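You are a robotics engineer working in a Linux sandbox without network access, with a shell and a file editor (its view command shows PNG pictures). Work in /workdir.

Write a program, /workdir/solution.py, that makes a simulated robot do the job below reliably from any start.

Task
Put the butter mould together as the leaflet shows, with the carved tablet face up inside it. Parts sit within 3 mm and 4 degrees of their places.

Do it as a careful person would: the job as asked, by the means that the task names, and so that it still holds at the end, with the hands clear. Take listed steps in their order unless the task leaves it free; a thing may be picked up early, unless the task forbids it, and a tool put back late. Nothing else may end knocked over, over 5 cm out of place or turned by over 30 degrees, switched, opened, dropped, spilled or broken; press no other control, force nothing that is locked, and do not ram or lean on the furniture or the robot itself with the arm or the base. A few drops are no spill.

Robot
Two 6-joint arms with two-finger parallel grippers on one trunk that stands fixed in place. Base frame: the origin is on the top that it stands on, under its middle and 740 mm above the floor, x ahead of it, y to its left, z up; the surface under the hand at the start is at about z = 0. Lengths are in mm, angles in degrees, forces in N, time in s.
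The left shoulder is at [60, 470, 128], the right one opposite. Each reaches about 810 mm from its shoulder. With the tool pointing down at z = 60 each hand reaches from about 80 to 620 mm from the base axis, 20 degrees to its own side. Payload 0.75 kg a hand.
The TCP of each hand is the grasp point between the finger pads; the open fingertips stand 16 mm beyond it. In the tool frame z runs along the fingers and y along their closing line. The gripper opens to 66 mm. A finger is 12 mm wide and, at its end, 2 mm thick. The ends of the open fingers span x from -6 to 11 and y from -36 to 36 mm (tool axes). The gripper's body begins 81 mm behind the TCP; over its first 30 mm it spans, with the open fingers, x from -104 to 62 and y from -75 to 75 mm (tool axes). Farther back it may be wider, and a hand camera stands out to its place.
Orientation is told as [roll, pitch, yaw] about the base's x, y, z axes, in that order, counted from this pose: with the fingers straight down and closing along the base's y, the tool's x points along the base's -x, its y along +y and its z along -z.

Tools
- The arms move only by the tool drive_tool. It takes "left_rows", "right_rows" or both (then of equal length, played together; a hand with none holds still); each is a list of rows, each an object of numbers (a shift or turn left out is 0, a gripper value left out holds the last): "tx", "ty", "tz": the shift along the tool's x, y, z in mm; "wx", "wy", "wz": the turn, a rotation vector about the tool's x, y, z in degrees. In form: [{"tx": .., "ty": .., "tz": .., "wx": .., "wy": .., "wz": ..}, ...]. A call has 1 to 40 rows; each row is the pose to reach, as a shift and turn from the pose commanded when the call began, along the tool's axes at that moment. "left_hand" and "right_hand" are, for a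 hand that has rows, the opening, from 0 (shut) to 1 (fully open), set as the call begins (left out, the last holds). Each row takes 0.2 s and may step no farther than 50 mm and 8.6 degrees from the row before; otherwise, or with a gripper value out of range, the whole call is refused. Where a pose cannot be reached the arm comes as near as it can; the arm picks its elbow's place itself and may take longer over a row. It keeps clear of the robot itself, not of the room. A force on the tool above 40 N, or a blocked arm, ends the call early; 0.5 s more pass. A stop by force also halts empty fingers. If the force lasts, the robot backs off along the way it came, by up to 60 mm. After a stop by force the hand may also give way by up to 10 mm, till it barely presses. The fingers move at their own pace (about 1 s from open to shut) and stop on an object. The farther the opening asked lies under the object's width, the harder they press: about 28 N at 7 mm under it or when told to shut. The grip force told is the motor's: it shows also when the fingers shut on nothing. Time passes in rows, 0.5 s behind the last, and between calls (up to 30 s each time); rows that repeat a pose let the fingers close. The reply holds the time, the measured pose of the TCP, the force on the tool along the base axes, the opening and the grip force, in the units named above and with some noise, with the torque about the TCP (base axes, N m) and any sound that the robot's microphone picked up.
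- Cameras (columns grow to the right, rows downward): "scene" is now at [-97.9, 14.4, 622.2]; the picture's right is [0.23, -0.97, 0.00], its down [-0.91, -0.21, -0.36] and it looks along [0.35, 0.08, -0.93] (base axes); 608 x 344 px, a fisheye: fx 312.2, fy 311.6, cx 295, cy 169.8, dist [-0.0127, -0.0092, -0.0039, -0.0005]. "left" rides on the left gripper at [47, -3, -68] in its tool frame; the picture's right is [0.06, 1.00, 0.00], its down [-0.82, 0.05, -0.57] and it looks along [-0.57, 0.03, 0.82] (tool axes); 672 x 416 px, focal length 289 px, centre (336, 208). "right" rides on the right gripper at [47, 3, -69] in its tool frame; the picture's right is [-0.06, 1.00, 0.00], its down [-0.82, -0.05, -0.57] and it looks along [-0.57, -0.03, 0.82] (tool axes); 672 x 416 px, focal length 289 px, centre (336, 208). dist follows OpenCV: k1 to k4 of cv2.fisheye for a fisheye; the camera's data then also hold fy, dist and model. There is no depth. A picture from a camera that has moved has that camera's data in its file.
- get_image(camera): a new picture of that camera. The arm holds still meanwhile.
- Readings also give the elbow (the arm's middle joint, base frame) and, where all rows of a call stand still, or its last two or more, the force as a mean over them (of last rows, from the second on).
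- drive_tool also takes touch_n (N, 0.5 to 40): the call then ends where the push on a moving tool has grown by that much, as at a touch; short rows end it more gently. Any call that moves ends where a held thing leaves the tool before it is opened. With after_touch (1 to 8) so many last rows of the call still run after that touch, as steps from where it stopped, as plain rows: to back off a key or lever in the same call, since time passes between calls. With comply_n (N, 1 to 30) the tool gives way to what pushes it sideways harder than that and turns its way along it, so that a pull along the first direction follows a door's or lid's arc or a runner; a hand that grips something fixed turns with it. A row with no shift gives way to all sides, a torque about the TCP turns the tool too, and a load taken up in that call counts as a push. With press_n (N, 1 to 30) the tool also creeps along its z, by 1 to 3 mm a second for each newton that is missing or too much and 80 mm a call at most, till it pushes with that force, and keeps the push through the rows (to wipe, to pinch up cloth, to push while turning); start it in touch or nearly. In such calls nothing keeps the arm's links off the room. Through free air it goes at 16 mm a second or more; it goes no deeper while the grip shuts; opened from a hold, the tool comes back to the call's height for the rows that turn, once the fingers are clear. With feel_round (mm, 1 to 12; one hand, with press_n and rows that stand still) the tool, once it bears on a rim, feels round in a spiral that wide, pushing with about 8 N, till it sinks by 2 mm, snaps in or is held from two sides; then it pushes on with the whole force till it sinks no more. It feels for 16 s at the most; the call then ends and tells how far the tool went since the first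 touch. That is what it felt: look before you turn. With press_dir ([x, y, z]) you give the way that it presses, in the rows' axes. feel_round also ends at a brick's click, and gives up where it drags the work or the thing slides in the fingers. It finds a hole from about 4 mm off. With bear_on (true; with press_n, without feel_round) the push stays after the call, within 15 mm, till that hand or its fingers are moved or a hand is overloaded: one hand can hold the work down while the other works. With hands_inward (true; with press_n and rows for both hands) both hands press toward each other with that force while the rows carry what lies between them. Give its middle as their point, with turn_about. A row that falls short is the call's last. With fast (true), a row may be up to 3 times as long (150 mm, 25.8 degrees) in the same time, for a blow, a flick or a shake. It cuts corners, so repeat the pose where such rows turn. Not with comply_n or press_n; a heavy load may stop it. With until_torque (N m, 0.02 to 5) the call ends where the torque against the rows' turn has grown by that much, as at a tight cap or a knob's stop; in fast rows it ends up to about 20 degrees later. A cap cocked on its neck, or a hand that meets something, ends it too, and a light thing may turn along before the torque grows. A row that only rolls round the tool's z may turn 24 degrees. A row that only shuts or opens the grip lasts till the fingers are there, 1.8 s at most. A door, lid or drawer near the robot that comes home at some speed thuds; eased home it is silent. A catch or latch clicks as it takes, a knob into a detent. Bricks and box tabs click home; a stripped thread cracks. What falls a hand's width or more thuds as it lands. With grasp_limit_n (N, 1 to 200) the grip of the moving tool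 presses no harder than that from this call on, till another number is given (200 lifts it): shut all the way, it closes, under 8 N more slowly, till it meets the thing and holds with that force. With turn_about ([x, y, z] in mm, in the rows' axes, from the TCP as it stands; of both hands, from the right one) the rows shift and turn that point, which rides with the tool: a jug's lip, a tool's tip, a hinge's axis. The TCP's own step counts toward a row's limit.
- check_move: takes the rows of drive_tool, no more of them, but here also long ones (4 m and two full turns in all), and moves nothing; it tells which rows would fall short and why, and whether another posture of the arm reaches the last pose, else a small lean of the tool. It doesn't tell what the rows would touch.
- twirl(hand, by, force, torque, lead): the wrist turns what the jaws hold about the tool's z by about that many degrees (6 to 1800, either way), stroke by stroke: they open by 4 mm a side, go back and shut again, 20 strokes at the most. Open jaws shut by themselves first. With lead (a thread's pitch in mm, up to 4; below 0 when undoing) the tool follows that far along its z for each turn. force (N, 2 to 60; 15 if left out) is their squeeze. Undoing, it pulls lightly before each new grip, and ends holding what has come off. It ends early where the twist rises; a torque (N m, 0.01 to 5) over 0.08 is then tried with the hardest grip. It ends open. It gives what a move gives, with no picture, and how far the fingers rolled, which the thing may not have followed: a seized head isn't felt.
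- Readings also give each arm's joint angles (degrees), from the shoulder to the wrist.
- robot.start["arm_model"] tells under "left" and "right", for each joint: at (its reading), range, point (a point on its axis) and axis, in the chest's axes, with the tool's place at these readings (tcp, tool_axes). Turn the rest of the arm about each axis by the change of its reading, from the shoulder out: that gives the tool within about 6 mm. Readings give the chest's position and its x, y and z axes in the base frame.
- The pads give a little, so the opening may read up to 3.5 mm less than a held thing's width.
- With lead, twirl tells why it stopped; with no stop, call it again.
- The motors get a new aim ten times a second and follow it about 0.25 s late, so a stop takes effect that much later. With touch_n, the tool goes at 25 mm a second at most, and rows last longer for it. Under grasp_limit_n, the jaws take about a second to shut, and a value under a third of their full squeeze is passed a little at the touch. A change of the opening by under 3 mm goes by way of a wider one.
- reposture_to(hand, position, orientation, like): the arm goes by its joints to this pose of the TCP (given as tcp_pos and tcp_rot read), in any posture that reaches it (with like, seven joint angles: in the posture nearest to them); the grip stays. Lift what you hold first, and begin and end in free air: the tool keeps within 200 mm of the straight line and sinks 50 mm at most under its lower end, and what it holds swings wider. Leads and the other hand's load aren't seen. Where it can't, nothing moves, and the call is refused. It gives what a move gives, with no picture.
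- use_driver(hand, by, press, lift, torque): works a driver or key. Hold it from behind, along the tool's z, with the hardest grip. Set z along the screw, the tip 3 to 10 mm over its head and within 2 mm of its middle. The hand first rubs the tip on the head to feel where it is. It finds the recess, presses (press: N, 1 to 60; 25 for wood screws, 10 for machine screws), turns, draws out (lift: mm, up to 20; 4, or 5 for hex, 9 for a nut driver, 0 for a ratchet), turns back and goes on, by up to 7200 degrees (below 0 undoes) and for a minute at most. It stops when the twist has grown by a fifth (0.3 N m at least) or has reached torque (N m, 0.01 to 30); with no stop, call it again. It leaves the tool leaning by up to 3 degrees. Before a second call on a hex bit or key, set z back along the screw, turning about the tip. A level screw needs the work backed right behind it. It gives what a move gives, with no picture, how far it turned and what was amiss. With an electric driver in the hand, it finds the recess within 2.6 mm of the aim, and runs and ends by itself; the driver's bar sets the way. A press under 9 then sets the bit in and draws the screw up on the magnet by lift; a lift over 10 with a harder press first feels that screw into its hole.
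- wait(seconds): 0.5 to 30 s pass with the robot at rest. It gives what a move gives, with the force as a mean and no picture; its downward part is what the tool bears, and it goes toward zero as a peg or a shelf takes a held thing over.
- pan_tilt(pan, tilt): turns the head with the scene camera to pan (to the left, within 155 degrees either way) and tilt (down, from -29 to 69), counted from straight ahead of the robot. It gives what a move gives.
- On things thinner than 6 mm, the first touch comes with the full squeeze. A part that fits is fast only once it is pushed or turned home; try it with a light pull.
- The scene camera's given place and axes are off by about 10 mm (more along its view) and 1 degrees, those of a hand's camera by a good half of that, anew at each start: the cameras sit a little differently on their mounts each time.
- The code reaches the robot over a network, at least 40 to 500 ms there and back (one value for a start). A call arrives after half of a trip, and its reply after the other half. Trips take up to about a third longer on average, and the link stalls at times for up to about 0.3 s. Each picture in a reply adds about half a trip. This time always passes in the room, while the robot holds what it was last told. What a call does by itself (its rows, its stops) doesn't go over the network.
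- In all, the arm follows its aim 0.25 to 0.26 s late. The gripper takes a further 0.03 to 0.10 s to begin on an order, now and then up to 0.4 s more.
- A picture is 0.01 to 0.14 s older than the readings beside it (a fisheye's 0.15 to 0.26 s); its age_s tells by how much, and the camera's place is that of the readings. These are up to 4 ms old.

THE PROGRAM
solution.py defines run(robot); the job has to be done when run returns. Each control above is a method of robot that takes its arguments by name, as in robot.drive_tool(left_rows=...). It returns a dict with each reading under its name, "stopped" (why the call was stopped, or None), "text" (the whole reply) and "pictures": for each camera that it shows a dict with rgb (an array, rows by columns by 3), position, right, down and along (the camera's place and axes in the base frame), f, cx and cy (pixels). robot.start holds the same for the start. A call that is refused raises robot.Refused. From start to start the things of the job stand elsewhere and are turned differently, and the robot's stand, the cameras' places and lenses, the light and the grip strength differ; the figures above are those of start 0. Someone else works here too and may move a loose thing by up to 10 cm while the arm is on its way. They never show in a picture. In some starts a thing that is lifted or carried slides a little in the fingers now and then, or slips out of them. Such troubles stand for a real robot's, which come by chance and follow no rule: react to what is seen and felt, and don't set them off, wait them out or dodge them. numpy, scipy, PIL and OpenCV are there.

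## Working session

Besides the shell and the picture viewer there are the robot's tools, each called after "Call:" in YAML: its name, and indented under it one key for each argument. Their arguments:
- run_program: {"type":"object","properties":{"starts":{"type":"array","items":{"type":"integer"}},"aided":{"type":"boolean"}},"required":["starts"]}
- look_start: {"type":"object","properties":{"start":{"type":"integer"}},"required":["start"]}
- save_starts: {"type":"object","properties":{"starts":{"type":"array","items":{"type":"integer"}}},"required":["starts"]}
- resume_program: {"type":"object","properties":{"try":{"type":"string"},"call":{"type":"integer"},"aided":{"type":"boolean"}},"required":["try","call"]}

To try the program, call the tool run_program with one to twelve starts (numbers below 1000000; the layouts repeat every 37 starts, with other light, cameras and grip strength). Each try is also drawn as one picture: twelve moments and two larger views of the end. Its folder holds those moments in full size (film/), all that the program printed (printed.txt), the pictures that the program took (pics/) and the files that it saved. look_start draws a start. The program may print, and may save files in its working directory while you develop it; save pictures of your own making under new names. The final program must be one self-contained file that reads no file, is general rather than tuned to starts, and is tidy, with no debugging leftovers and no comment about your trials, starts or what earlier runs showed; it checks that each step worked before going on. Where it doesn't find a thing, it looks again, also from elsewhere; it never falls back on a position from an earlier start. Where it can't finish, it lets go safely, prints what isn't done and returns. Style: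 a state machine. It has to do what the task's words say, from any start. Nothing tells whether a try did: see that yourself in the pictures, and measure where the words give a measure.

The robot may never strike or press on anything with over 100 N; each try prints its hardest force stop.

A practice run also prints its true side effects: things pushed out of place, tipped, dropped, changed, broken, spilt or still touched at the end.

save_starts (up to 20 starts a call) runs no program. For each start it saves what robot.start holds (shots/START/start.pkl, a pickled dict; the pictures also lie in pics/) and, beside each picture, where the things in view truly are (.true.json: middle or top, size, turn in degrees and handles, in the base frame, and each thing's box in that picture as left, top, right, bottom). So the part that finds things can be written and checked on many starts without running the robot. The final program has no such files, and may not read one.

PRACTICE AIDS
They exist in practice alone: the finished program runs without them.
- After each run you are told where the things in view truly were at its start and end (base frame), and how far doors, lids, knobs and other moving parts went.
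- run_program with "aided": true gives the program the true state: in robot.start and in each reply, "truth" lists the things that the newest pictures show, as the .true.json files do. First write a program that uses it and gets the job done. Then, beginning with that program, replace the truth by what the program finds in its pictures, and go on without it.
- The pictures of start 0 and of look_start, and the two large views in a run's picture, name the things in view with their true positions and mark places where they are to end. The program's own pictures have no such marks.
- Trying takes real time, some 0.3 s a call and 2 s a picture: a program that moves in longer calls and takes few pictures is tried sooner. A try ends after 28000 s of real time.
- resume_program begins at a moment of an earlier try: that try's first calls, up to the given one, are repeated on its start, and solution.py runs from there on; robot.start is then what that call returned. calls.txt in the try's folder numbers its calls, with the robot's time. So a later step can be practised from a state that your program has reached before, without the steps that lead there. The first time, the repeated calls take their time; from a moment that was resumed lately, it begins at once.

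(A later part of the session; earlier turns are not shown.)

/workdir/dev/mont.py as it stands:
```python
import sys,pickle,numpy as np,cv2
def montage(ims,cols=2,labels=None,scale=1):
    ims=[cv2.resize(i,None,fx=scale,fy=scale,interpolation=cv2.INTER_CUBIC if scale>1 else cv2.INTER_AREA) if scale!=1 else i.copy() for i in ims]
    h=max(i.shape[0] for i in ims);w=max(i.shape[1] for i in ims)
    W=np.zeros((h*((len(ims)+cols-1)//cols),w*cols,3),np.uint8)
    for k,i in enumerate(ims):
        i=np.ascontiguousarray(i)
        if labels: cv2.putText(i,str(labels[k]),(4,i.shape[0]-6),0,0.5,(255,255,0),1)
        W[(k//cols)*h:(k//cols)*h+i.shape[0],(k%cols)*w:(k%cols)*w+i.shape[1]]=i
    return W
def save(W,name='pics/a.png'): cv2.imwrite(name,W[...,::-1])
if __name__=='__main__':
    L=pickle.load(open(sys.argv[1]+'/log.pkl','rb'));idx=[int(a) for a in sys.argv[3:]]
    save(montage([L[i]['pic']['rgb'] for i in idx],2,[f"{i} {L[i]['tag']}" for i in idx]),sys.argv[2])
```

View /workdir/pics/a.png

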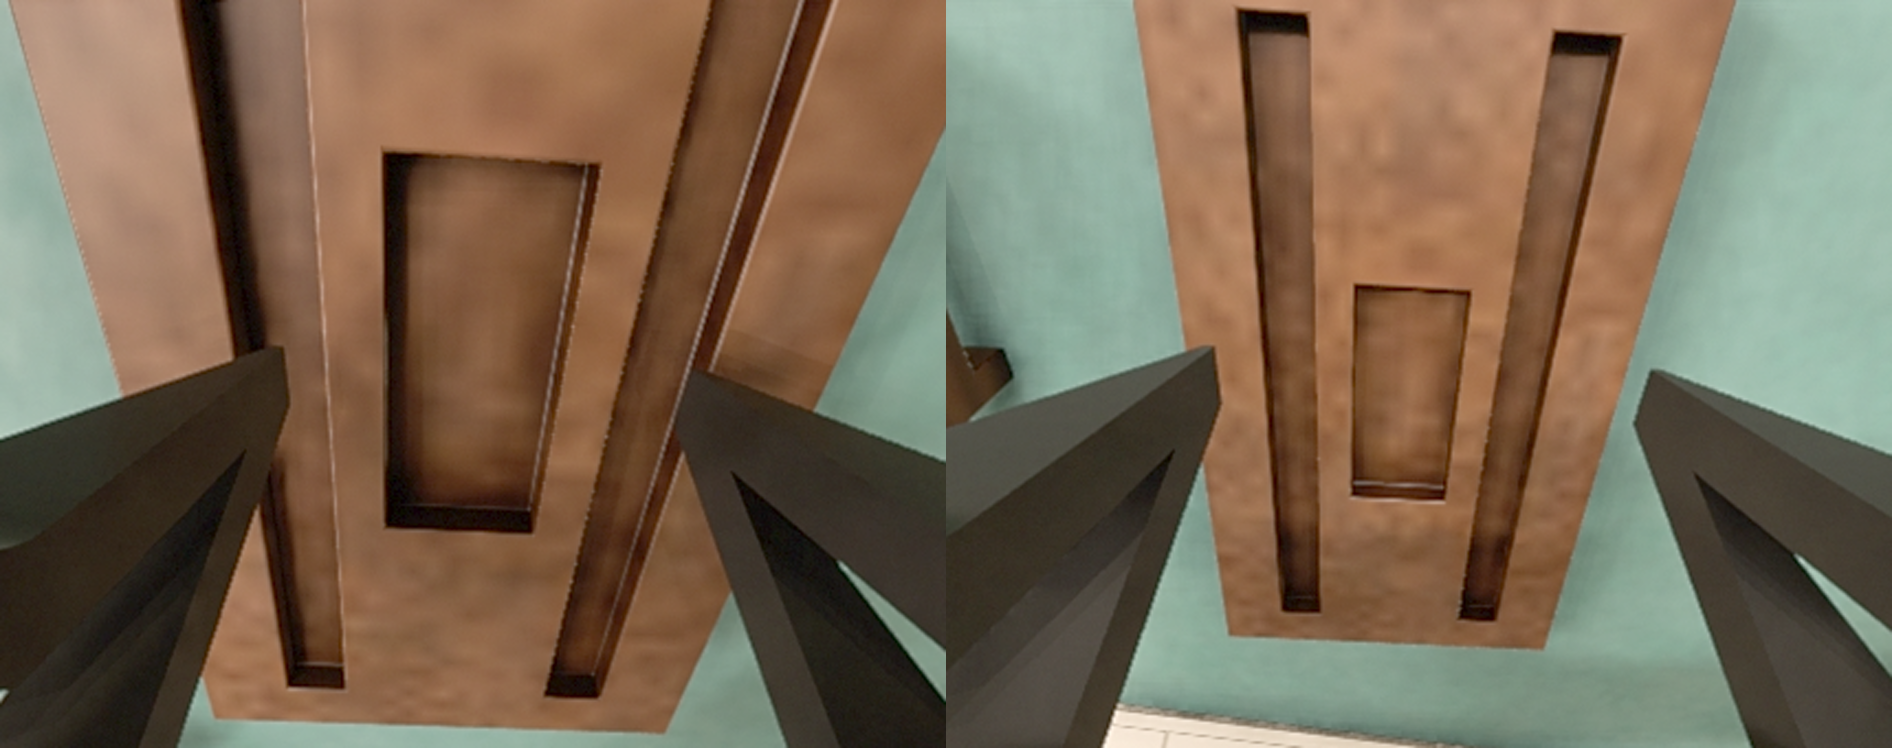

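```bash
cd /workdir; ls; ls dev dev/src runs; wc -l dev/src/*; cat dev/build.sh; cat dev/hook.py; cat dev/dbg.py
```

```text
__pycache__
dev
pics
runs
shots
solution.py
start0
dev:
__pycache__
ba.py
ba005left.pkl
ba005right.pkl
build.sh
clean.py
ctltest.py
dbg.py
fing.pkl
fing.py
geo.py
hook.py
kin.py
lib0.py
mont.py
ov.py
reach.py
res005.pkl
src
t.py
t_survey.py

dev/src:
1_geometry.py
2_belief.py
3_survey.py
4_arm.py
5_plan.py
6_job.py

runs:
002_start1
004_start1
005_start1
006_start2
006_start9
007_start1
007_start2
007_start20
007_start9
008_start0
009_start1
010_start1
  213 dev/src/1_geometry.py
  346 dev/src/2_belief.py
  179 dev/src/3_survey.py
  295 dev/src/4_arm.py
  129 dev/src/5_plan.py
  256 dev/src/6_job.py
 1418 total
#!/bin/bash
cd /workdir; cat dev/src/[1-9]_*.py > dev/clean.py
if [ "$1" = clean ]; then cp dev/clean.py solution.py; else cat dev/clean.py dev/hook.py $1 > solution.py; fi
python3 -m py_compile solution.py && wc -l solution.py


# ======== DEV HOOKS (not part of the final program)
exec(open('/workdir/dev/dbg.py').read())
import os,traceback
cv2.setNumThreads(1)
DEV=dict(n=0,job=None,clock=0,truth=None,log=open('dev.txt','w'),rec=[],t0=time.time())
os.makedirs('ov',exist_ok=True);os.makedirs('st',exist_ok=True)
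def dlog(*a): print(f"[{DEV['clock']:5.0f}]",*a,file=DEV['log'],flush=True)
class Spy:
    def __init__(s,robot): s._r=robot;s.start=robot.start;s.Refused=robot.Refused;s.calls=0
    def __getattr__(s,name):
        def call(**kw):
            s.calls+=1;r=getattr(s._r,name)(**kw)
            DEV['clock']=r.get('clock',DEV['clock']);DEV['call']=s.calls
            if r.get('truth'):DEV['truth']=r['truth']
            if r.get('stopped'):dlog('STOPPED',r['stopped'])
            for w in('sound','heard','thud','click'):
                if w in r.get('text',''):dlog('TEXT',[l for l in r['text'].split('\n') if w in l]);break
            if name=='get_image':DEV['rgb']=r['pictures'][kw['camera']]['rgb']
            return r
        return call
_observe=observe
def observe(camera,picture,bodies,needed=(),**kw):
    t=time.process_time();n=DEV['n']=DEV['n']+1;rgb=DEV['rgb']
    B=camera.belief;before={b:inv(camera.pose())@b.pose() for b in bodies}
    if DEV.get('keep',True):
        pdump((camera,bodies,needed,kw,np.packbits(picture.mask)),f'ov/{n:03d}.pkl');cv2.imwrite(f'ov/{n:03d}.png',rgb[...,::-1])
    s=_observe(camera,picture,bodies,needed,**kw)
    txt=' '.join(f"{'*'*(b in needed)}{b.kind[:4] if ' ' not in b.kind else b.kind[0]+'h'}:{v.count}/{v.share:.2f}" for b,v in s.items() if v.count)
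    mv=[six(inv(before[b])@inv(camera.pose())@b.pose()).round(1) for b in needed]
    dlog(f'  pic {n} call {DEV["call"]} ({time.process_time()-t:.1f}s)',txt,*mv)
    cv2.imwrite(f'ov/{n:03d}.jpg',draw(camera,picture,bodies,rgb,text=f"{n} {DEV.get('state')} "+txt)[...,::-1],[1,92])
    return s
_play=Arm.play
def play(self,commands,opening=None):
    q0=self.linkage.joints
    try:_play(self,commands,opening)
    finally:
        DEV['rec'].append(dict(side=self.side,state=DEV.get('state'),q0=q0,cmd=np.array(commands),aim=self.aim,q=self.linkage.joints,trend=self.trend.copy(),bias=self.bias.copy(),force=self.force,held=self.held and self.held.kind,width=self.opening,clock=DEV['clock']))
        j=DEV['job']
        if DEV.get('state')=='insert' and self.held: dlog(f'    n{len(commands)} miss',j.miss().round(1),'F',self.force.round(),'dq',(self.aim-self.linkage.joints).round(2),'w',self.opening)
Arm.play=play
def _wrap(name):
    f=getattr(Job,name)
    def g(self,*a):
        DEV['state']=name;p=self.plan
        if name!='recover':pdump(self,f'st/{DEV["call"]}_{name}.pkl')
        dlog(name.upper(),f'call {DEV["call"]}',*([p.arm.side,p.part.kind,'w',p.arm.opening] if p and name not in('choose','survey','finish') else []),*([repr(a[1]),getattr(a[1].args[0],'kind','')] if name=='recover' else []))
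        r=f(self,*a);p=self.plan
        if name in('choose','inspect') and p: dlog(f'  plan {p.arm.side} {p.part.kind} cost {p.cost:.1f} grasp',six(p.grasp@DOWN).round(),'at',p.part.pose()[:3,3].round(),'seat',six(p.seat).round())
        if name=='check' and p and p.parent is not None: dlog('  seated',six(inv(p.seat)@p.part.value).round(1))
        if name=='carry' and p: dlog('  in hand',six(p.part.value@p.grasp).round(1),'errors',p.arm.linkage.errors.value.round(1))
        if name=='prepare': dlog('  mounts',*[a.camera.value[:3,3].round(1) for a in self.arms])
        return r
    setattr(Job,name,g)
for _n in [s.name.lower() for s in State if hasattr(Job,s.name.lower())]+['recover']:_wrap(_n)
def run(robot):
    try:
        if 'RESUME' in globals():
            spy=Spy(robot);f=RESUME.split('/')[-1][:-4].split('_',1);spy.calls=DEV['call']=int(f[0])
            job=DEV['job']=pload('/workdir/runs/'+RESUME,spy)
            if 'experiment' in globals(): experiment(job)
            else: job.run(State[f[1].upper()])
        else: job=DEV['job']=Job(Spy(robot));job.run()
    except Exception: dlog(traceback.format_exc());print(traceback.format_exc()[-600:])
    pickle.dump(DEV['rec'],open('rec.pkl','wb'));print(f"cpu {time.process_time():.0f} real {time.time()-DEV['t0']:.0f}")
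import sys,pickle,json,time,glob
sys.path.insert(0,'/workdir/dev')
from mont import montage,save
np.set_printoptions(linewidth=200,suppress=True,precision=2)
def draw(camera,picture,bodies,rgb,scale=1,spacing=3.5,text=None):
    im=cv2.resize(rgb,None,fx=scale,fy=scale,interpolation=cv2.INTER_CUBIC) if scale!=1 else rgb.copy()
    if bodies:
        s=body_samples(camera,picture,bodies,bodies,spacing)
        for (u,v),k,o in zip(s.pixel,s.kind,s.owner): cv2.circle(im,(int(round((u*scale-.5)*16)),int(round((v*scale-.5)*16))),7,(255,0,255) if k else [(0,255,255),(0,80,255),(0,255,0)][o%3],-1,cv2.LINE_AA,4)
    e=cv2.resize(picture.mask.astype(np.uint8),None,fx=scale,fy=scale,interpolation=cv2.INTER_NEAREST);im[(e-cv2.erode(e,np.ones((3,3))))>0]=(255,255,0)
    if text: cv2.putText(im,text,(4,im.shape[0]-22),0,0.45,(255,255,255),1)
    return im
NAMES={'butter mould base':'base','carved tablet':'tablet','grooved side':'side','end board':'end','wooden clamp':'clamp','butter rammer':'rammer','side holder':'side holder','end holder':'end holder','leaflet':'leaflet'}
def truth_pose(t): return motion(t['centre'][0],t['centre'][1],t['foot_top_z'][0],rz=t['yaw']+(90 if t['name'] in('wooden clamp','leaflet') else 0))
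def truth_err(kind,pose,tr):
    c=[truth_pose(t) for t in tr if NAMES[t['name']]==kind]
    if not c: return np.full(4,np.nan)
    if kind=='leaflet':c=[T@motion(x=-96) for T in c]
    T=min(c,key=lambda T:norm(T[:3,3]-pose[:3,3]));return np.r_[pose[:3,3]-T[:3,3],(heading(pose[:,0])-heading(T[:,0])+90)%180-90]
import io
def pdump(obj,path):
    G=globals()
    class P(pickle.Pickler):
        def persistent_id(s,o):
            if isinstance(o,type) and G.get(o.__name__) is o and o.__module__==G['Belief'].__module__: return 'c:'+o.__name__
            if isinstance(o,G['Shape']): return 's:'+[k for k,v in G['SHAPES'].items() if v is o][0]
            if type(o).__name__=='Spy': return 'robot'
            if type(o).__name__=='Picture': return 'none'
    with open(path,'wb') as f:P(f).dump(obj)
def pload(path,robot=None):
    G=globals()
    class U(pickle.Unpickler):
        def persistent_load(s,i): return robot if i=='robot' else None if i=='none' else G[i[2:]] if i[0]=='c' else G['SHAPES'][i[2:]]
    return U(open(path,'rb')).load()
```

```bash
cd /workdir; cat dev/src/1_geometry.py dev/src/2_belief.py
```

```text
"""Put the butter mould together as its leaflet shows.

The head camera finds the parts. The hand cameras then fit edge models of the parts, and one
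Kalman filter keeps the poses of all things together with the errors of arms and cameras.
A state machine takes the parts in the leaflet's order and checks each step in a picture.
Lengths are in mm, angles in degrees, poses are 4 x 4 matrices.
"""
import itertools
from collections import namedtuple
from enum import Enum, auto

import cv2
import numpy as np

inv = np.linalg.inv
norm = np.linalg.norm


# ---------------------------------------------------------------- poses

def motion(x=0., y=0., z=0., rx=0., ry=0., rz=0.):
    """The pose with this shift and this rotation vector."""
    pose = np.eye(4)
    pose[:3, :3] = cv2.Rodrigues(np.radians([float(rx), ry, rz]))[0]
    pose[:3, 3] = x, y, z
    return pose


def six(pose):
    """Shift and rotation vector of a pose."""
    return np.r_[pose[:3, 3], np.degrees(cv2.Rodrigues(pose[:3, :3].copy())[0].ravel())]


def apply(pose, points):
    return np.asarray(points, float) @ pose[:3, :3].T + pose[:3, 3]


def adjoint(pose):
    """Maps a small motion in the frame of a pose to the same motion in its parent's frame."""
    turn, place = pose[:3, :3], pose[:3, 3]
    out = np.zeros((6, 6))
    out[:3, :3] = out[3:, 3:] = turn
    out[:3, 3:] = np.radians(np.cross(place, turn.T).T)
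    return out


def wrap(angle):
    return (angle + 180) % 360 - 180


def heading(vector):
    return np.degrees(np.arctan2(vector[1], vector[0]))


def raised(pose, height):
    return motion(z=height) @ pose


def ramp(value, low, high):
    return np.clip((value - low) / (high - low), 0, 1)


DOWN = np.diag([-1., 1., -1., 1.])
HALF_TURN = np.diag([-1., -1., 1., 1.])


# ---------------------------------------------------------------- shapes

def block(length, width, bottom, top, x=0., y=0.):
    return [[x - length / 2, y - width / 2, bottom], [x + length / 2, y + width / 2, top]]


class Shape:
    """Blocks with cuts, as solid boxes and as points along the outward edges.

    Covers are boxes that hide and obstruct things but show no straight edge themselves.
    """

    def __init__(self, blocks, cuts=(), covers=(), dark=False):
        self.dark = dark
        self.blocks = np.array(blocks, float)
        self.hulls = np.array(list(blocks) + list(covers), float)
        self.bounds = np.array([self.hulls[:, 0].min(0), self.hulls[:, 1].max(0)])
        boxes = np.array(list(blocks) + list(cuts), float)
        grid = [np.unique(boxes[:, :, axis]) for axis in range(3)]
        cells = np.stack(np.meshgrid(*[(g[1:] + g[:-1]) / 2 for g in grid], indexing='ij'), -1)
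        inside = ((cells[..., None, :] > boxes[:, 0]) & (cells[..., None, :] < boxes[:, 1])).all(-1)
        filled = inside[..., :len(blocks)].any(-1) & ~inside[..., len(blocks):].any(-1)
        self.boxes = np.array(self._merge(filled, grid) + list(covers), float)
        self.points, self.directions = self._edges(filled, grid)
        self.rank = np.arange(len(self.points)) * 0.618034 % 1

    @staticmethod
    def _merge(filled, grid):
        left, boxes = filled.copy(), []
        for first in np.argwhere(filled):
            if not left[tuple(first)]:
                continue
            last = first + 1
            for axis, step in enumerate(np.eye(3, dtype=int)):
                while last[axis] < filled.shape[axis] and filled[tuple(map(slice, first, last + step))].all():
                    last = last + step
            left[tuple(map(slice, first, last))] = False
            boxes.append([[g[i] for g, i in zip(grid, corner)] for corner in (first, last)])
        return boxes

    @staticmethod
    def _edges(filled, grid):
        points, directions = [], []
        for a, b, c in ((0, 1, 2), (1, 0, 2), (2, 0, 1)):
            cell = np.moveaxis(np.pad(filled, 1), (a, b, c), (0, 1, 2))[1:-1].astype(int)
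            around = cell[:, :-1, :-1] + cell[:, 1:, :-1] + cell[:, :-1, 1:] + cell[:, 1:, 1:]
            for j, k, i in np.argwhere(np.moveaxis(around, 0, 2) == 1):
                low, high = grid[a][i:i + 2]
                count = max(1, round(high - low))
                row = np.zeros((count, 3))
                row[:, a] = low + (np.arange(count) + .5) * (high - low) / count
                row[:, b], row[:, c] = grid[b][j], grid[c][k]
                points.append(row)
                directions.append(np.tile(np.eye(3)[a], (count, 1)))
        return np.concatenate(points), np.concatenate(directions)

    def first_hit(self, origin, targets):
        """For rays from the origin: the first hit as a share of the way to each target."""
        way = targets - origin
        scale = 1 / np.where(abs(way) < 1e-9, 1e-9, way)

        def entry(boxes, rays):
            a, b = (boxes[:, 0] + .05 - origin) * rays[:, None], (boxes[:, 1] - .05 - origin) * rays[:, None]
            near, far = np.minimum(a, b).max(-1), np.maximum(a, b).min(-1)
            return np.where((near < far) & (far > 0), near, np.inf).min(1)

        hits = entry(self.bounds[None], scale)
        close = np.isfinite(hits)
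        hits[close] = entry(self.boxes, scale[close])
        return hits


BOTH = (-1, 1)
SLOT_Y, SLOT_FLOOR, BASE_TOP = 33, 19.5, 27
GROOVE_X, NOTCH_X, NOTCH_DEPTH, SIDE_HEIGHT = 54, 74, 12, 64
LEG_HEIGHT, FOOT_HEIGHT, PLUG_HEIGHT = 19, 7, 16
SHAPES = {
    'base': Shape([block(216, 124, 0, BASE_TOP)],
                  [block(187, 17, SLOT_FLOOR, BASE_TOP, y=s * SLOT_Y) for s in BOTH]
                  + [block(67, 33, SLOT_FLOOR, BASE_TOP)], dark=True),
    'tablet': Shape([block(96, 50, FOOT_HEIGHT, 18)], covers=[block(64, 30, 0, FOOT_HEIGHT)]),
    'side': Shape([block(184, 14, 0, SIDE_HEIGHT)],
                  [block(15, 14, SIDE_HEIGHT - NOTCH_DEPTH, SIDE_HEIGHT, x=s * NOTCH_X) for s in BOTH]
                  + [block(11, 5, 0, SIDE_HEIGHT, x=s * GROOVE_X, y=4.5) for s in BOTH]),
    'end': Shape([block(60.5, 10, 0, 56)]),
    'clamp': Shape([block(105, 14, 0, 46)], [block(83.5, 14, 0, LEG_HEIGHT)], dark=True),
    'rammer': Shape([block(112, 68, PLUG_HEIGHT, 24)],
                    covers=[block(94, 48, 0, PLUG_HEIGHT), block(28, 28, 24, 64)]),
    'side holder': Shape([block(210, 100, 0, 16)], [block(187, 17, 6, 16, y=s * 28) for s in BOTH]),
    'end holder': Shape([block(190, 46, 0, 16)], [block(63, 13, 6, 16, x=s * 48) for s in BOTH]),
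}
RACKS = {'side holder': ('side', [motion(y=s * 28, z=6) for s in BOTH]),
         'end holder': ('end', [motion(x=s * 48, z=6) for s in BOTH])}


def placed_boxes(pose, boxes):
    """Centres, axes and half sizes of boxes that ride on a pose."""
    boxes = np.asarray(boxes, float)
    return apply(pose, boxes.mean(1)), np.tile(pose[:3, :3], (len(boxes), 1, 1)), (boxes[:, 1] - boxes[:, 0]) / 2


def join_boxes(sets):
    return tuple(np.concatenate(column) for column in zip(*sets))


def gaps(poses, boxes, obstacles):
    """For each pose, a lower bound on the distance between the boxes on it and the obstacles."""
    poses, boxes = np.asarray(poses), np.asarray(boxes, float)
    centres, axes, halves = obstacles
    turn, half = poses[:, :3, :3], (boxes[:, 1] - boxes[:, 0]) / 2
    between = (boxes.mean(1) @ turn.transpose(0, 2, 1) + poses[:, None, :3, 3])[:, :, None] - centres
    spread = abs(np.einsum('pia,oib->poab', turn, axes))
    own = abs(np.einsum('pnoi,pia->pnoa', between, turn)) - half[:, None] \
        - np.einsum('poab,ob->poa', spread, halves)[:, None]
    other = abs(np.einsum('pnoi,oib->pnob', between, axes)) - halves - np.einsum('poab,na->pnob', spread, half)
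    return np.maximum(own.max(-1), other.max(-1)).min((1, 2))


# ---------------------------------------------------------------- kinematics

UPPER_ARM, FOREARM, HAND = np.array([59.55, 0, 300]), 300., 199.75
LINKS = ((np.zeros(3), 2), (np.zeros(3), 1), (UPPER_ARM, 1), (np.array([0, 0, FOREARM]), 2),
         (np.zeros(3), 1), (np.zeros(3), 2))
JOINT_RANGE = np.array([[-150, -85, 28, -95, -95, -168], [150, 88, 155, 95, 122, 168]])


def forward(joints):
    """The tool's pose from the shoulder, and its motion for a degree of each joint."""
    pose, twists = np.eye(4), np.zeros((6, 6))
    for i, (offset, axis) in enumerate(LINKS):
        pose = pose @ motion(*offset, *np.eye(3)[axis] * joints[i])
        (x, y, z), (a, b, c) = pose[:3, 3] * np.pi / 180, pose[:3, axis]
        twists[:, i] = y * c - z * b, z * a - x * c, x * b - y * a, a, b, c
    return pose @ motion(z=HAND), twists


def inverse(pose):
    """The joint angles, elbow up, for a tool pose from the shoulder; stretched if out of reach."""
    wrist = pose[:3, 3] - HAND * pose[:3, 2]
    upper = norm(UPPER_ARM)
    bend = np.arccos(np.clip((wrist @ wrist - upper ** 2 - FOREARM ** 2) / (2 * upper * FOREARM), -1, 1))
    lean = np.arctan2(norm(wrist[:2]), wrist[2]) - np.arctan2(FOREARM * np.sin(bend), upper + FOREARM * np.cos(bend))
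    crank = np.arctan2(UPPER_ARM[0], UPPER_ARM[2])
    rest = (motion(rz=heading(wrist)) @ motion(ry=np.degrees(lean + bend)))[:3, :3].T @ pose[:3, :3]
    return np.degrees([np.arctan2(wrist[1], wrist[0]), lean - crank, bend + crank,
                       np.arctan2(rest[1, 2], rest[0, 2]), np.arccos(np.clip(rest[2, 2], -1, 1)),
                       np.arctan2(rest[2, 1], -rest[2, 0])])


# ---------------------------------------------------------------- what is believed

ON_TABLE = (60, 60, .2, .1, .1, 10)


class Belief:
    """The joint covariance of all small errors; the nodes hold the estimates themselves."""

    def __init__(self):
        self.cov = np.zeros((0, 0))
        self.nodes = []

    def add(self, node, sigma):
        size = len(self.cov)
        self.cov = np.pad(self.cov, (0, len(sigma)))
        self.nodes.append(node)
        index = slice(size, size + len(sigma))
        self.cov[index, index] = np.diag(np.square(sigma))
        return index

    def nudge(self, change):
        for node in self.nodes:
            node.nudge(change[node.index])

    def snapshot(self):
        return [node.value for node in self.nodes]

    def restore(self, values):
        for node, value in zip(self.nodes, values):
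            node.value = value


class Offsets:
    """Unknown numbers, such as the errors of an arm's joint readings."""

    def __init__(self, belief, sigma):
        self.value = np.zeros(len(sigma))
        self.index = belief.add(self, sigma)

    def nudge(self, change):
        self.value = self.value + change


class Frame:
    """An uncertain pose that rides on its parent frame, or on the table if it has none."""

    def __init__(self, belief, parent, value, sigma):
        self.belief, self.parent, self.value = belief, parent, value
        self.index = belief.add(self, sigma)

    def pose(self):
        return self.value if self.parent is None else self.parent.pose() @ self.value

    def twists(self):
        """How the frame moves with each error of the belief."""
        out = np.zeros((6, len(self.belief.cov))) if self.parent is None else self.parent.twists()
        out[:, self.index] += adjoint(self.pose())
        return out

    def nudge(self, change):
        self.value = self.value @ motion(*change)

    def loosen(self, sigma, pivot=np.eye(4)):
        """Add doubt, given along and about the axes of a pivot in the frame."""
        spread = adjoint(pivot) * sigma
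        self.belief.cov[self.index, self.index] += spread @ spread.T

    def fade(self, keep, sigma):
        """Forget all but a share of what is known about a passing error."""
        self.belief.cov[self.index] *= keep
        self.belief.cov[:, self.index] *= keep
        self.value = motion(*six(self.value) * keep)
        self.loosen(np.multiply(sigma, np.sqrt(1 - keep ** 2)))

    def attach(self, parent, value, sigma, pivot=np.eye(4)):
        self.belief.cov[self.index] = self.belief.cov[:, self.index] = 0
        self.parent, self.value = parent, value
        self.loosen(sigma, pivot)

    def rides_on(self, other):
        return self is other or isinstance(self.parent, Frame) and self.parent.rides_on(other)


class Body(Frame):
    """A thing on the table."""

    def __init__(self, belief, kind, parent, value, sigma):
        super().__init__(belief, parent, value, sigma)
        self.kind, self.shape = kind, SHAPES[kind]
        self.grooves = 0.


class Linkage:
    """An arm from shoulder to tool, at its joint readings plus their unknown errors."""

    def __init__(self, belief, shoulder):
        self.root = Frame(belief, None, shoulder, (4, 4, 4, .4, .4, .4))
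        self.errors = Offsets(belief, (2, 2.5, 2.5, 3, 3, 3))
        self.joints = np.zeros(6)

    def pose(self):
        return self.root.pose() @ forward(self.joints + self.errors.value)[0]

    def twists(self):
        out = self.root.twists()
        out[:, self.errors.index] += adjoint(self.root.pose()) @ forward(self.joints + self.errors.value)[1]
        return out


class Camera(Frame):
    """A pinhole or fisheye camera with an uncertain mount and focal length."""

    def __init__(self, belief, parent, value, sigma, picture):
        super().__init__(belief, parent, value, sigma)
        self.zoom = Offsets(belief, (1.,))
        self.focal = np.array([picture['f'], picture.get('fy', picture['f'])])
        self.centre = np.array([picture['cx'], picture['cy']])
        self.fisheye = picture['dist'] if picture.get('model') == 'fisheye' else None

    def pixels(self, points):
        """Pixels of points in the camera's own frame."""
        if self.fisheye is None:
            plane = points[..., :2] / np.maximum(points[..., 2:], 1)
        else:
            radius = norm(points[..., :2], axis=-1, keepdims=True) + 1e-9
            angle = np.arctan2(radius, points[..., 2:])
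            plane = points[..., :2] / radius * angle * np.polyval(np.r_[self.fisheye[::-1], 1], angle ** 2)
        return plane * self.focal * (1 + self.zoom.value / 100) + self.centre

    def project(self, points):
        return self.pixels(apply(inv(self.pose()), points))

    def tie(self, frame, sigma):
        """Note that the frame was found in this camera's picture, and so shares its errors."""
        points = apply(frame.pose(), [(x, y, 0) for x in (-40, 40) for y in (-40, 40)] * 2)
        slopes = edge_samples(self, None, points, np.repeat(np.eye(3)[:2], 4, 0), INNER).slope
        rows = slopes[:, :6] @ (frame.twists() - self.twists())
        rows[:, self.zoom.index] += slopes[:, 6:]
        spread = self.belief.cov @ rows.T
        self.belief.cov = self.belief.cov - spread @ inv(rows @ spread + sigma ** 2 * np.eye(8)) @ spread.T


def camera_pose(picture):
    pose = np.eye(4)
    u, _, v = np.linalg.svd(np.c_[picture['right'], picture['down'], picture['along']])
    pose[:3, :3], pose[:3, 3] = u @ v, picture['position']
    return pose


# ---------------------------------------------------------------- fitting edges in a picture

INNER, OUTLINE, FINGER = range(3)
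Samples = namedtuple('Samples', 'owner pixel normal slope kind')
Sight = namedtuple('Sight', 'count share')


def sample(image, pixels):
    return cv2.remap(image, (pixels - .5).astype(np.float32), None, cv2.INTER_LINEAR,
                     borderMode=cv2.BORDER_REPLICATE)


class Picture:
    """Gradients and colour cues of a camera picture; the mask marks what the fingers hide."""

    def __init__(self, rgb, mask=None):
        self.rgb = cv2.GaussianBlur(rgb.astype(np.float32), (0, 0), .7)
        self.mask = np.zeros(rgb.shape[:2], bool) if mask is None else mask
        self.dx, self.dy = cv2.Sobel(self.rgb, -1, 1, 0, scale=1 / 8), cv2.Sobel(self.rgb, -1, 0, 1, scale=1 / 8)
        red, green, _ = cv2.split(self.rgb)
        self.light = self.rgb.mean(2)
        self.warmth = (red - green) / (red + green + 10)

    def shows(self, pixels):
        height, width = self.mask.shape
        u, v = np.moveaxis(pixels, -1, 0)
        inside = (u > 2) & (u < width - 2) & (v > 2) & (v < height - 2)
        return inside & ~self.mask[np.clip(v, 0, height - 1).astype(int), np.clip(u, 0, width - 1).astype(int)]

    def edges(self, samples, reach, keep=8):
        """Offsets and strengths of the likeliest edges along each sample's normal."""
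        step = .5 if reach < 10 else 1.
        side = int(2 / step)
        along = np.arange(-np.ceil(reach / step) - side, np.ceil(reach / step) + side + 1) * step
        normal = samples.normal[:, None].astype(np.float32)
        tangent = normal[..., ::-1] * np.float32([-1, 1])
        line = samples.pixel[:, None] + along[:, None] * normal
        dx, dy = (sum(sample(d, line + o * tangent) for o in (-1.3, 0, 1.3)) / 3 for d in (self.dx, self.dy))
        across = norm(dx * normal[..., :1] + dy * normal[..., 1:], axis=-1)
        astray = norm(dx * tangent[..., :1] + dy * tangent[..., 1:], axis=-1)[:, side:-side]
        light, warmth = sample(self.light, line), sample(self.warmth, line)
        before, here, after = (across[:, side + o:across.shape[1] - side + o] for o in (-1, 0, 1))
        strength = ramp((here - .7 * astray) / np.sqrt(light[:, side:-side] + 6), .2, 1.6)
        inner, outer = np.s_[:, :-2 * side], np.s_[:, 2 * side:]
        cue = np.choose(samples.kind[:, None], [
            ramp(np.minimum(warmth[inner], warmth[outer]), -.1, .02),
            ramp(warmth[inner] - warmth[outer], -.02, .15),
            ramp(light[inner], 75, 45) * (light[outer] > light[inner])])
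        strength *= (.08 + .92 * cue) * ((here > before) & (here >= after)) * self.shows(line[:, side:-side])
        offset = along[side:-side] + step / 2 * np.clip((before - after) / np.minimum(before - 2 * here + after, -1e-6), -1, 1)
        best = np.argsort(-strength, axis=1)[:, :keep]
        return np.take_along_axis(offset, best, 1), np.take_along_axis(strength, best, 1)


def first_hits(bodies, origin, targets):
    hits = np.full(len(targets), np.inf)
    for body in bodies:
        back = inv(body.pose())
        hits = np.minimum(hits, body.shape.first_hit(apply(back, origin), apply(back, targets)))
    return hits


def edge_samples(camera, owner, points, directions, kind):
    """Pixels and normals of edge points, and how far a motion of their owner shifts them."""
    pixel = camera.project(points)
    shifts = np.stack([(camera.project(points + .01 * axis) - pixel) / .01 for axis in np.eye(3)], -1)
    tangent = np.einsum('nij,nj->ni', shifts, directions)
    normal = tangent[:, ::-1] * [1, -1] / (norm(tangent, axis=1, keepdims=True) + 1e-9)
    pull = np.einsum('ni,nij->nj', normal, shifts)
    zoom = ((pixel - camera.centre) * normal).sum(1) / 100
    slope = np.c_[pull, np.radians(np.cross(points, pull)), zoom]
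    return Samples(owner, pixel, normal, slope, np.full(len(points), kind))


def body_samples(camera, picture, bodies, wanted, spacing):
    """The edge points of the wanted bodies that the picture should show."""
    eye, found = camera.pose(), []
    for owner, body in enumerate(wanted):
        pose, shape = body.pose(), body.shape
        local = apply(inv(eye) @ pose, shape.points)
        pixel = camera.pixels(local)
        pace = norm(camera.pixels(apply(inv(eye) @ pose, shape.points + shape.directions)) - pixel, axis=1)
        keep = (local[:, 2] > 20) & picture.shows(pixel) & (shape.rank * spacing < pace)
        keep &= pace > .25 * camera.focal[0] / norm(local, axis=1)
        found.append((np.full(keep.sum(), owner), apply(pose, shape.points[keep]), shape.directions[keep] @ pose[:3, :3].T))
    owner, points, directions = map(np.concatenate, zip(*found))
    seen = first_hits(bodies, eye[:3, 3], points) > 1 - .5 / norm(points - eye[:3, 3], axis=1)
    points = points[seen]
    samples = edge_samples(camera, owner[seen], points, directions[seen], INNER)
    aside = 2.5 * samples.slope[:, :3] / (samples.slope[:, :3] ** 2).sum(1, keepdims=True)
    ahead, behind = (np.isinf(first_hits(bodies, eye[:3, 3], points + s * aside)) for s in (1, -1))
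    sign = np.where(behind & ~ahead, -1, 1)[:, None]
    return samples._replace(normal=samples.normal * sign, slope=samples.slope * sign, kind=np.where(ahead | behind, OUTLINE, INNER))


def agreement(misses, strength, width):
    return strength * np.exp(-.5 * (misses / width) ** 2)


def likely_starts(gain, start, offset, strength, doubt, blur, random):
    """Guesses at the whitened errors, spread over the directions that move the edges most."""
    few = random.permutation(len(gain))[:350]
    gain, offset = gain[few], offset[few] - (gain[few] @ start)[:, None]
    span = int(abs(offset).max()) + 8
    table = np.log(.15 + agreement(offset[:, None] - np.arange(-span, span + 1)[:, None], strength[few, None], blur).max(-1))
    axes = np.linalg.svd(gain, full_matrices=False)[2][:7]
    seeds = np.zeros((1, len(start)))
    for spread, keep in ((1.25, 40), (.3, 20), (.15, 10)):
        guesses = np.repeat(seeds, 2400 // len(seeds), 0)
        guesses = guesses + random.normal(0, spread * doubt, (len(guesses), len(axes))) @ axes
        cells = np.clip(np.rint(guesses @ gain.T) + span, 0, 2 * span).astype(int)
        score = table[np.arange(len(few)), cells].sum(1) - ((guesses + start) ** 2).sum(1)
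        order, seeds = np.argsort(-score)[:400], []
        while len(order) and len(seeds) < keep:
            seeds.append(guesses[order[0]])
            order = order[np.std((guesses[order] - seeds[-1]) @ gain[:60].T, axis=1) > blur * .6]
        seeds = np.array(seeds)
    return np.r_[start[None], start + seeds]


def best_alignment(gain, guesses, offset, strength, widths):
    """Refine the guesses side by side; gives the best one with each sample's weight and vote."""
    for width in widths:
        votes = agreement(offset - (guesses @ gain.T)[..., None], strength, width)
        weights = votes / (votes.sum(-1, keepdims=True) + .3) * .4 / width ** 2
        information = (gain.T * weights.sum(-1)[:, None]) @ gain + np.eye(gain.shape[1])
        guesses = np.linalg.solve(information, ((weights * offset).sum(-1) @ gain)[..., None])[..., 0]
    votes = agreement(offset - (guesses @ gain.T)[..., None], strength, widths[-1]).max(-1)
    best = np.argmax(.3 * np.log(.15 + votes).sum(1) - .5 * (guesses ** 2).sum(1))
    return guesses[best], weights[best].sum(-1), votes[best]


def fit(camera, picture, frames, collect):
    """Move the estimates until the frames' edges, as collected, lie on the picture's.

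    Returns how well each frame was seen, and the covariance that follows from the picture.
    """
    belief, random = camera.belief, np.random.default_rng(0)
    change, solution = np.zeros(len(belief.cov)), np.zeros(6 * len(frames) + 1)
    model_error = np.diag(np.square([.12, .12, .12, .08, .08, .08] * len(frames) + [.01]))
    for turn in range(7):
        samples = collect()
        if len(samples.owner) < 12:
            return {frame: Sight(0, 0.) for frame in frames}, belief.cov
        links, slopes = np.zeros((len(solution), len(change))), np.zeros((len(samples.owner), len(solution)))
        links[-1, camera.zoom.index], slopes[:, -1] = 1, samples.slope[:, 6]
        for i, frame in enumerate(frames):
            own, pose = samples.owner == i, frame.pose()
            links[6 * i:6 * i + 6] = adjoint(inv(pose)) @ (frame.twists() - camera.twists())
            slopes[own, 6 * i:6 * i + 6] = samples.slope[own, :6] @ adjoint(pose)
        root = np.linalg.cholesky(links @ belief.cov @ links.T + model_error)
        gain, doubt = slopes @ root, .3 ** turn
        wide = np.percentile(norm(gain, axis=1), 80) * doubt
        offset, strength = picture.edges(samples, np.clip(3.2 * wide + 1, 3, 90))
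        offset = offset + (slopes @ links @ change)[:, None]
        guesses, blur = solution[None], max(1.3, wide / 5)
        if wide > 1.5:
            guesses = likely_starts(gain, solution, offset, strength, doubt, blur, random)
        solution, weights, votes = best_alignment(gain, guesses, offset, strength, np.geomspace(blur * 1.3, .7, 8))
        carry = belief.cov @ links.T @ inv(root).T
        step = carry @ solution - change
        belief.nudge(step)
        change += step
        if wide < 1.5 and np.percentile(abs(slopes @ links @ step), 90) < .5:
            break
    learnt = np.eye(len(solution)) - inv((gain.T * weights) @ gain + np.eye(len(solution)))
    counts = np.bincount(samples.owner, minlength=len(frames))
    found = np.bincount(samples.owner, votes > .12, minlength=len(frames))
    return dict(zip(frames, map(Sight, counts, found / np.maximum(counts, 1)))), belief.cov - carry @ learnt @ carry.T


SEEN = .4


def observe(camera, picture, bodies, needed=(), spacing=3.5, least=.25):
    """Fit the bodies to a picture and learn from it, unless a needed body isn't where it should be.

    Returns how well each body was seen.
    """
    belief, sights = camera.belief, {}
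    before = belief.snapshot()
    counts = np.bincount(body_samples(camera, picture, bodies, bodies, spacing).owner, minlength=len(bodies))
    wanted = [body for body, count in zip(bodies, counts) if count >= 12 or body in needed]
    while wanted:
        latest, cov = fit(camera, picture, wanted, lambda: body_samples(camera, picture, bodies, wanted, spacing))
        sights.update(latest)
        astray = [body for body in wanted if latest[body].share < (SEEN if body in needed else least)]
        if not astray:
            belief.cov = cov
            break
        belief.restore(before)
        if any(body in needed for body in astray):
            break
        wanted = [body for body in wanted if body not in astray]
    return {body: sights.get(body, Sight(0, 0.)) for body in bodies}
```

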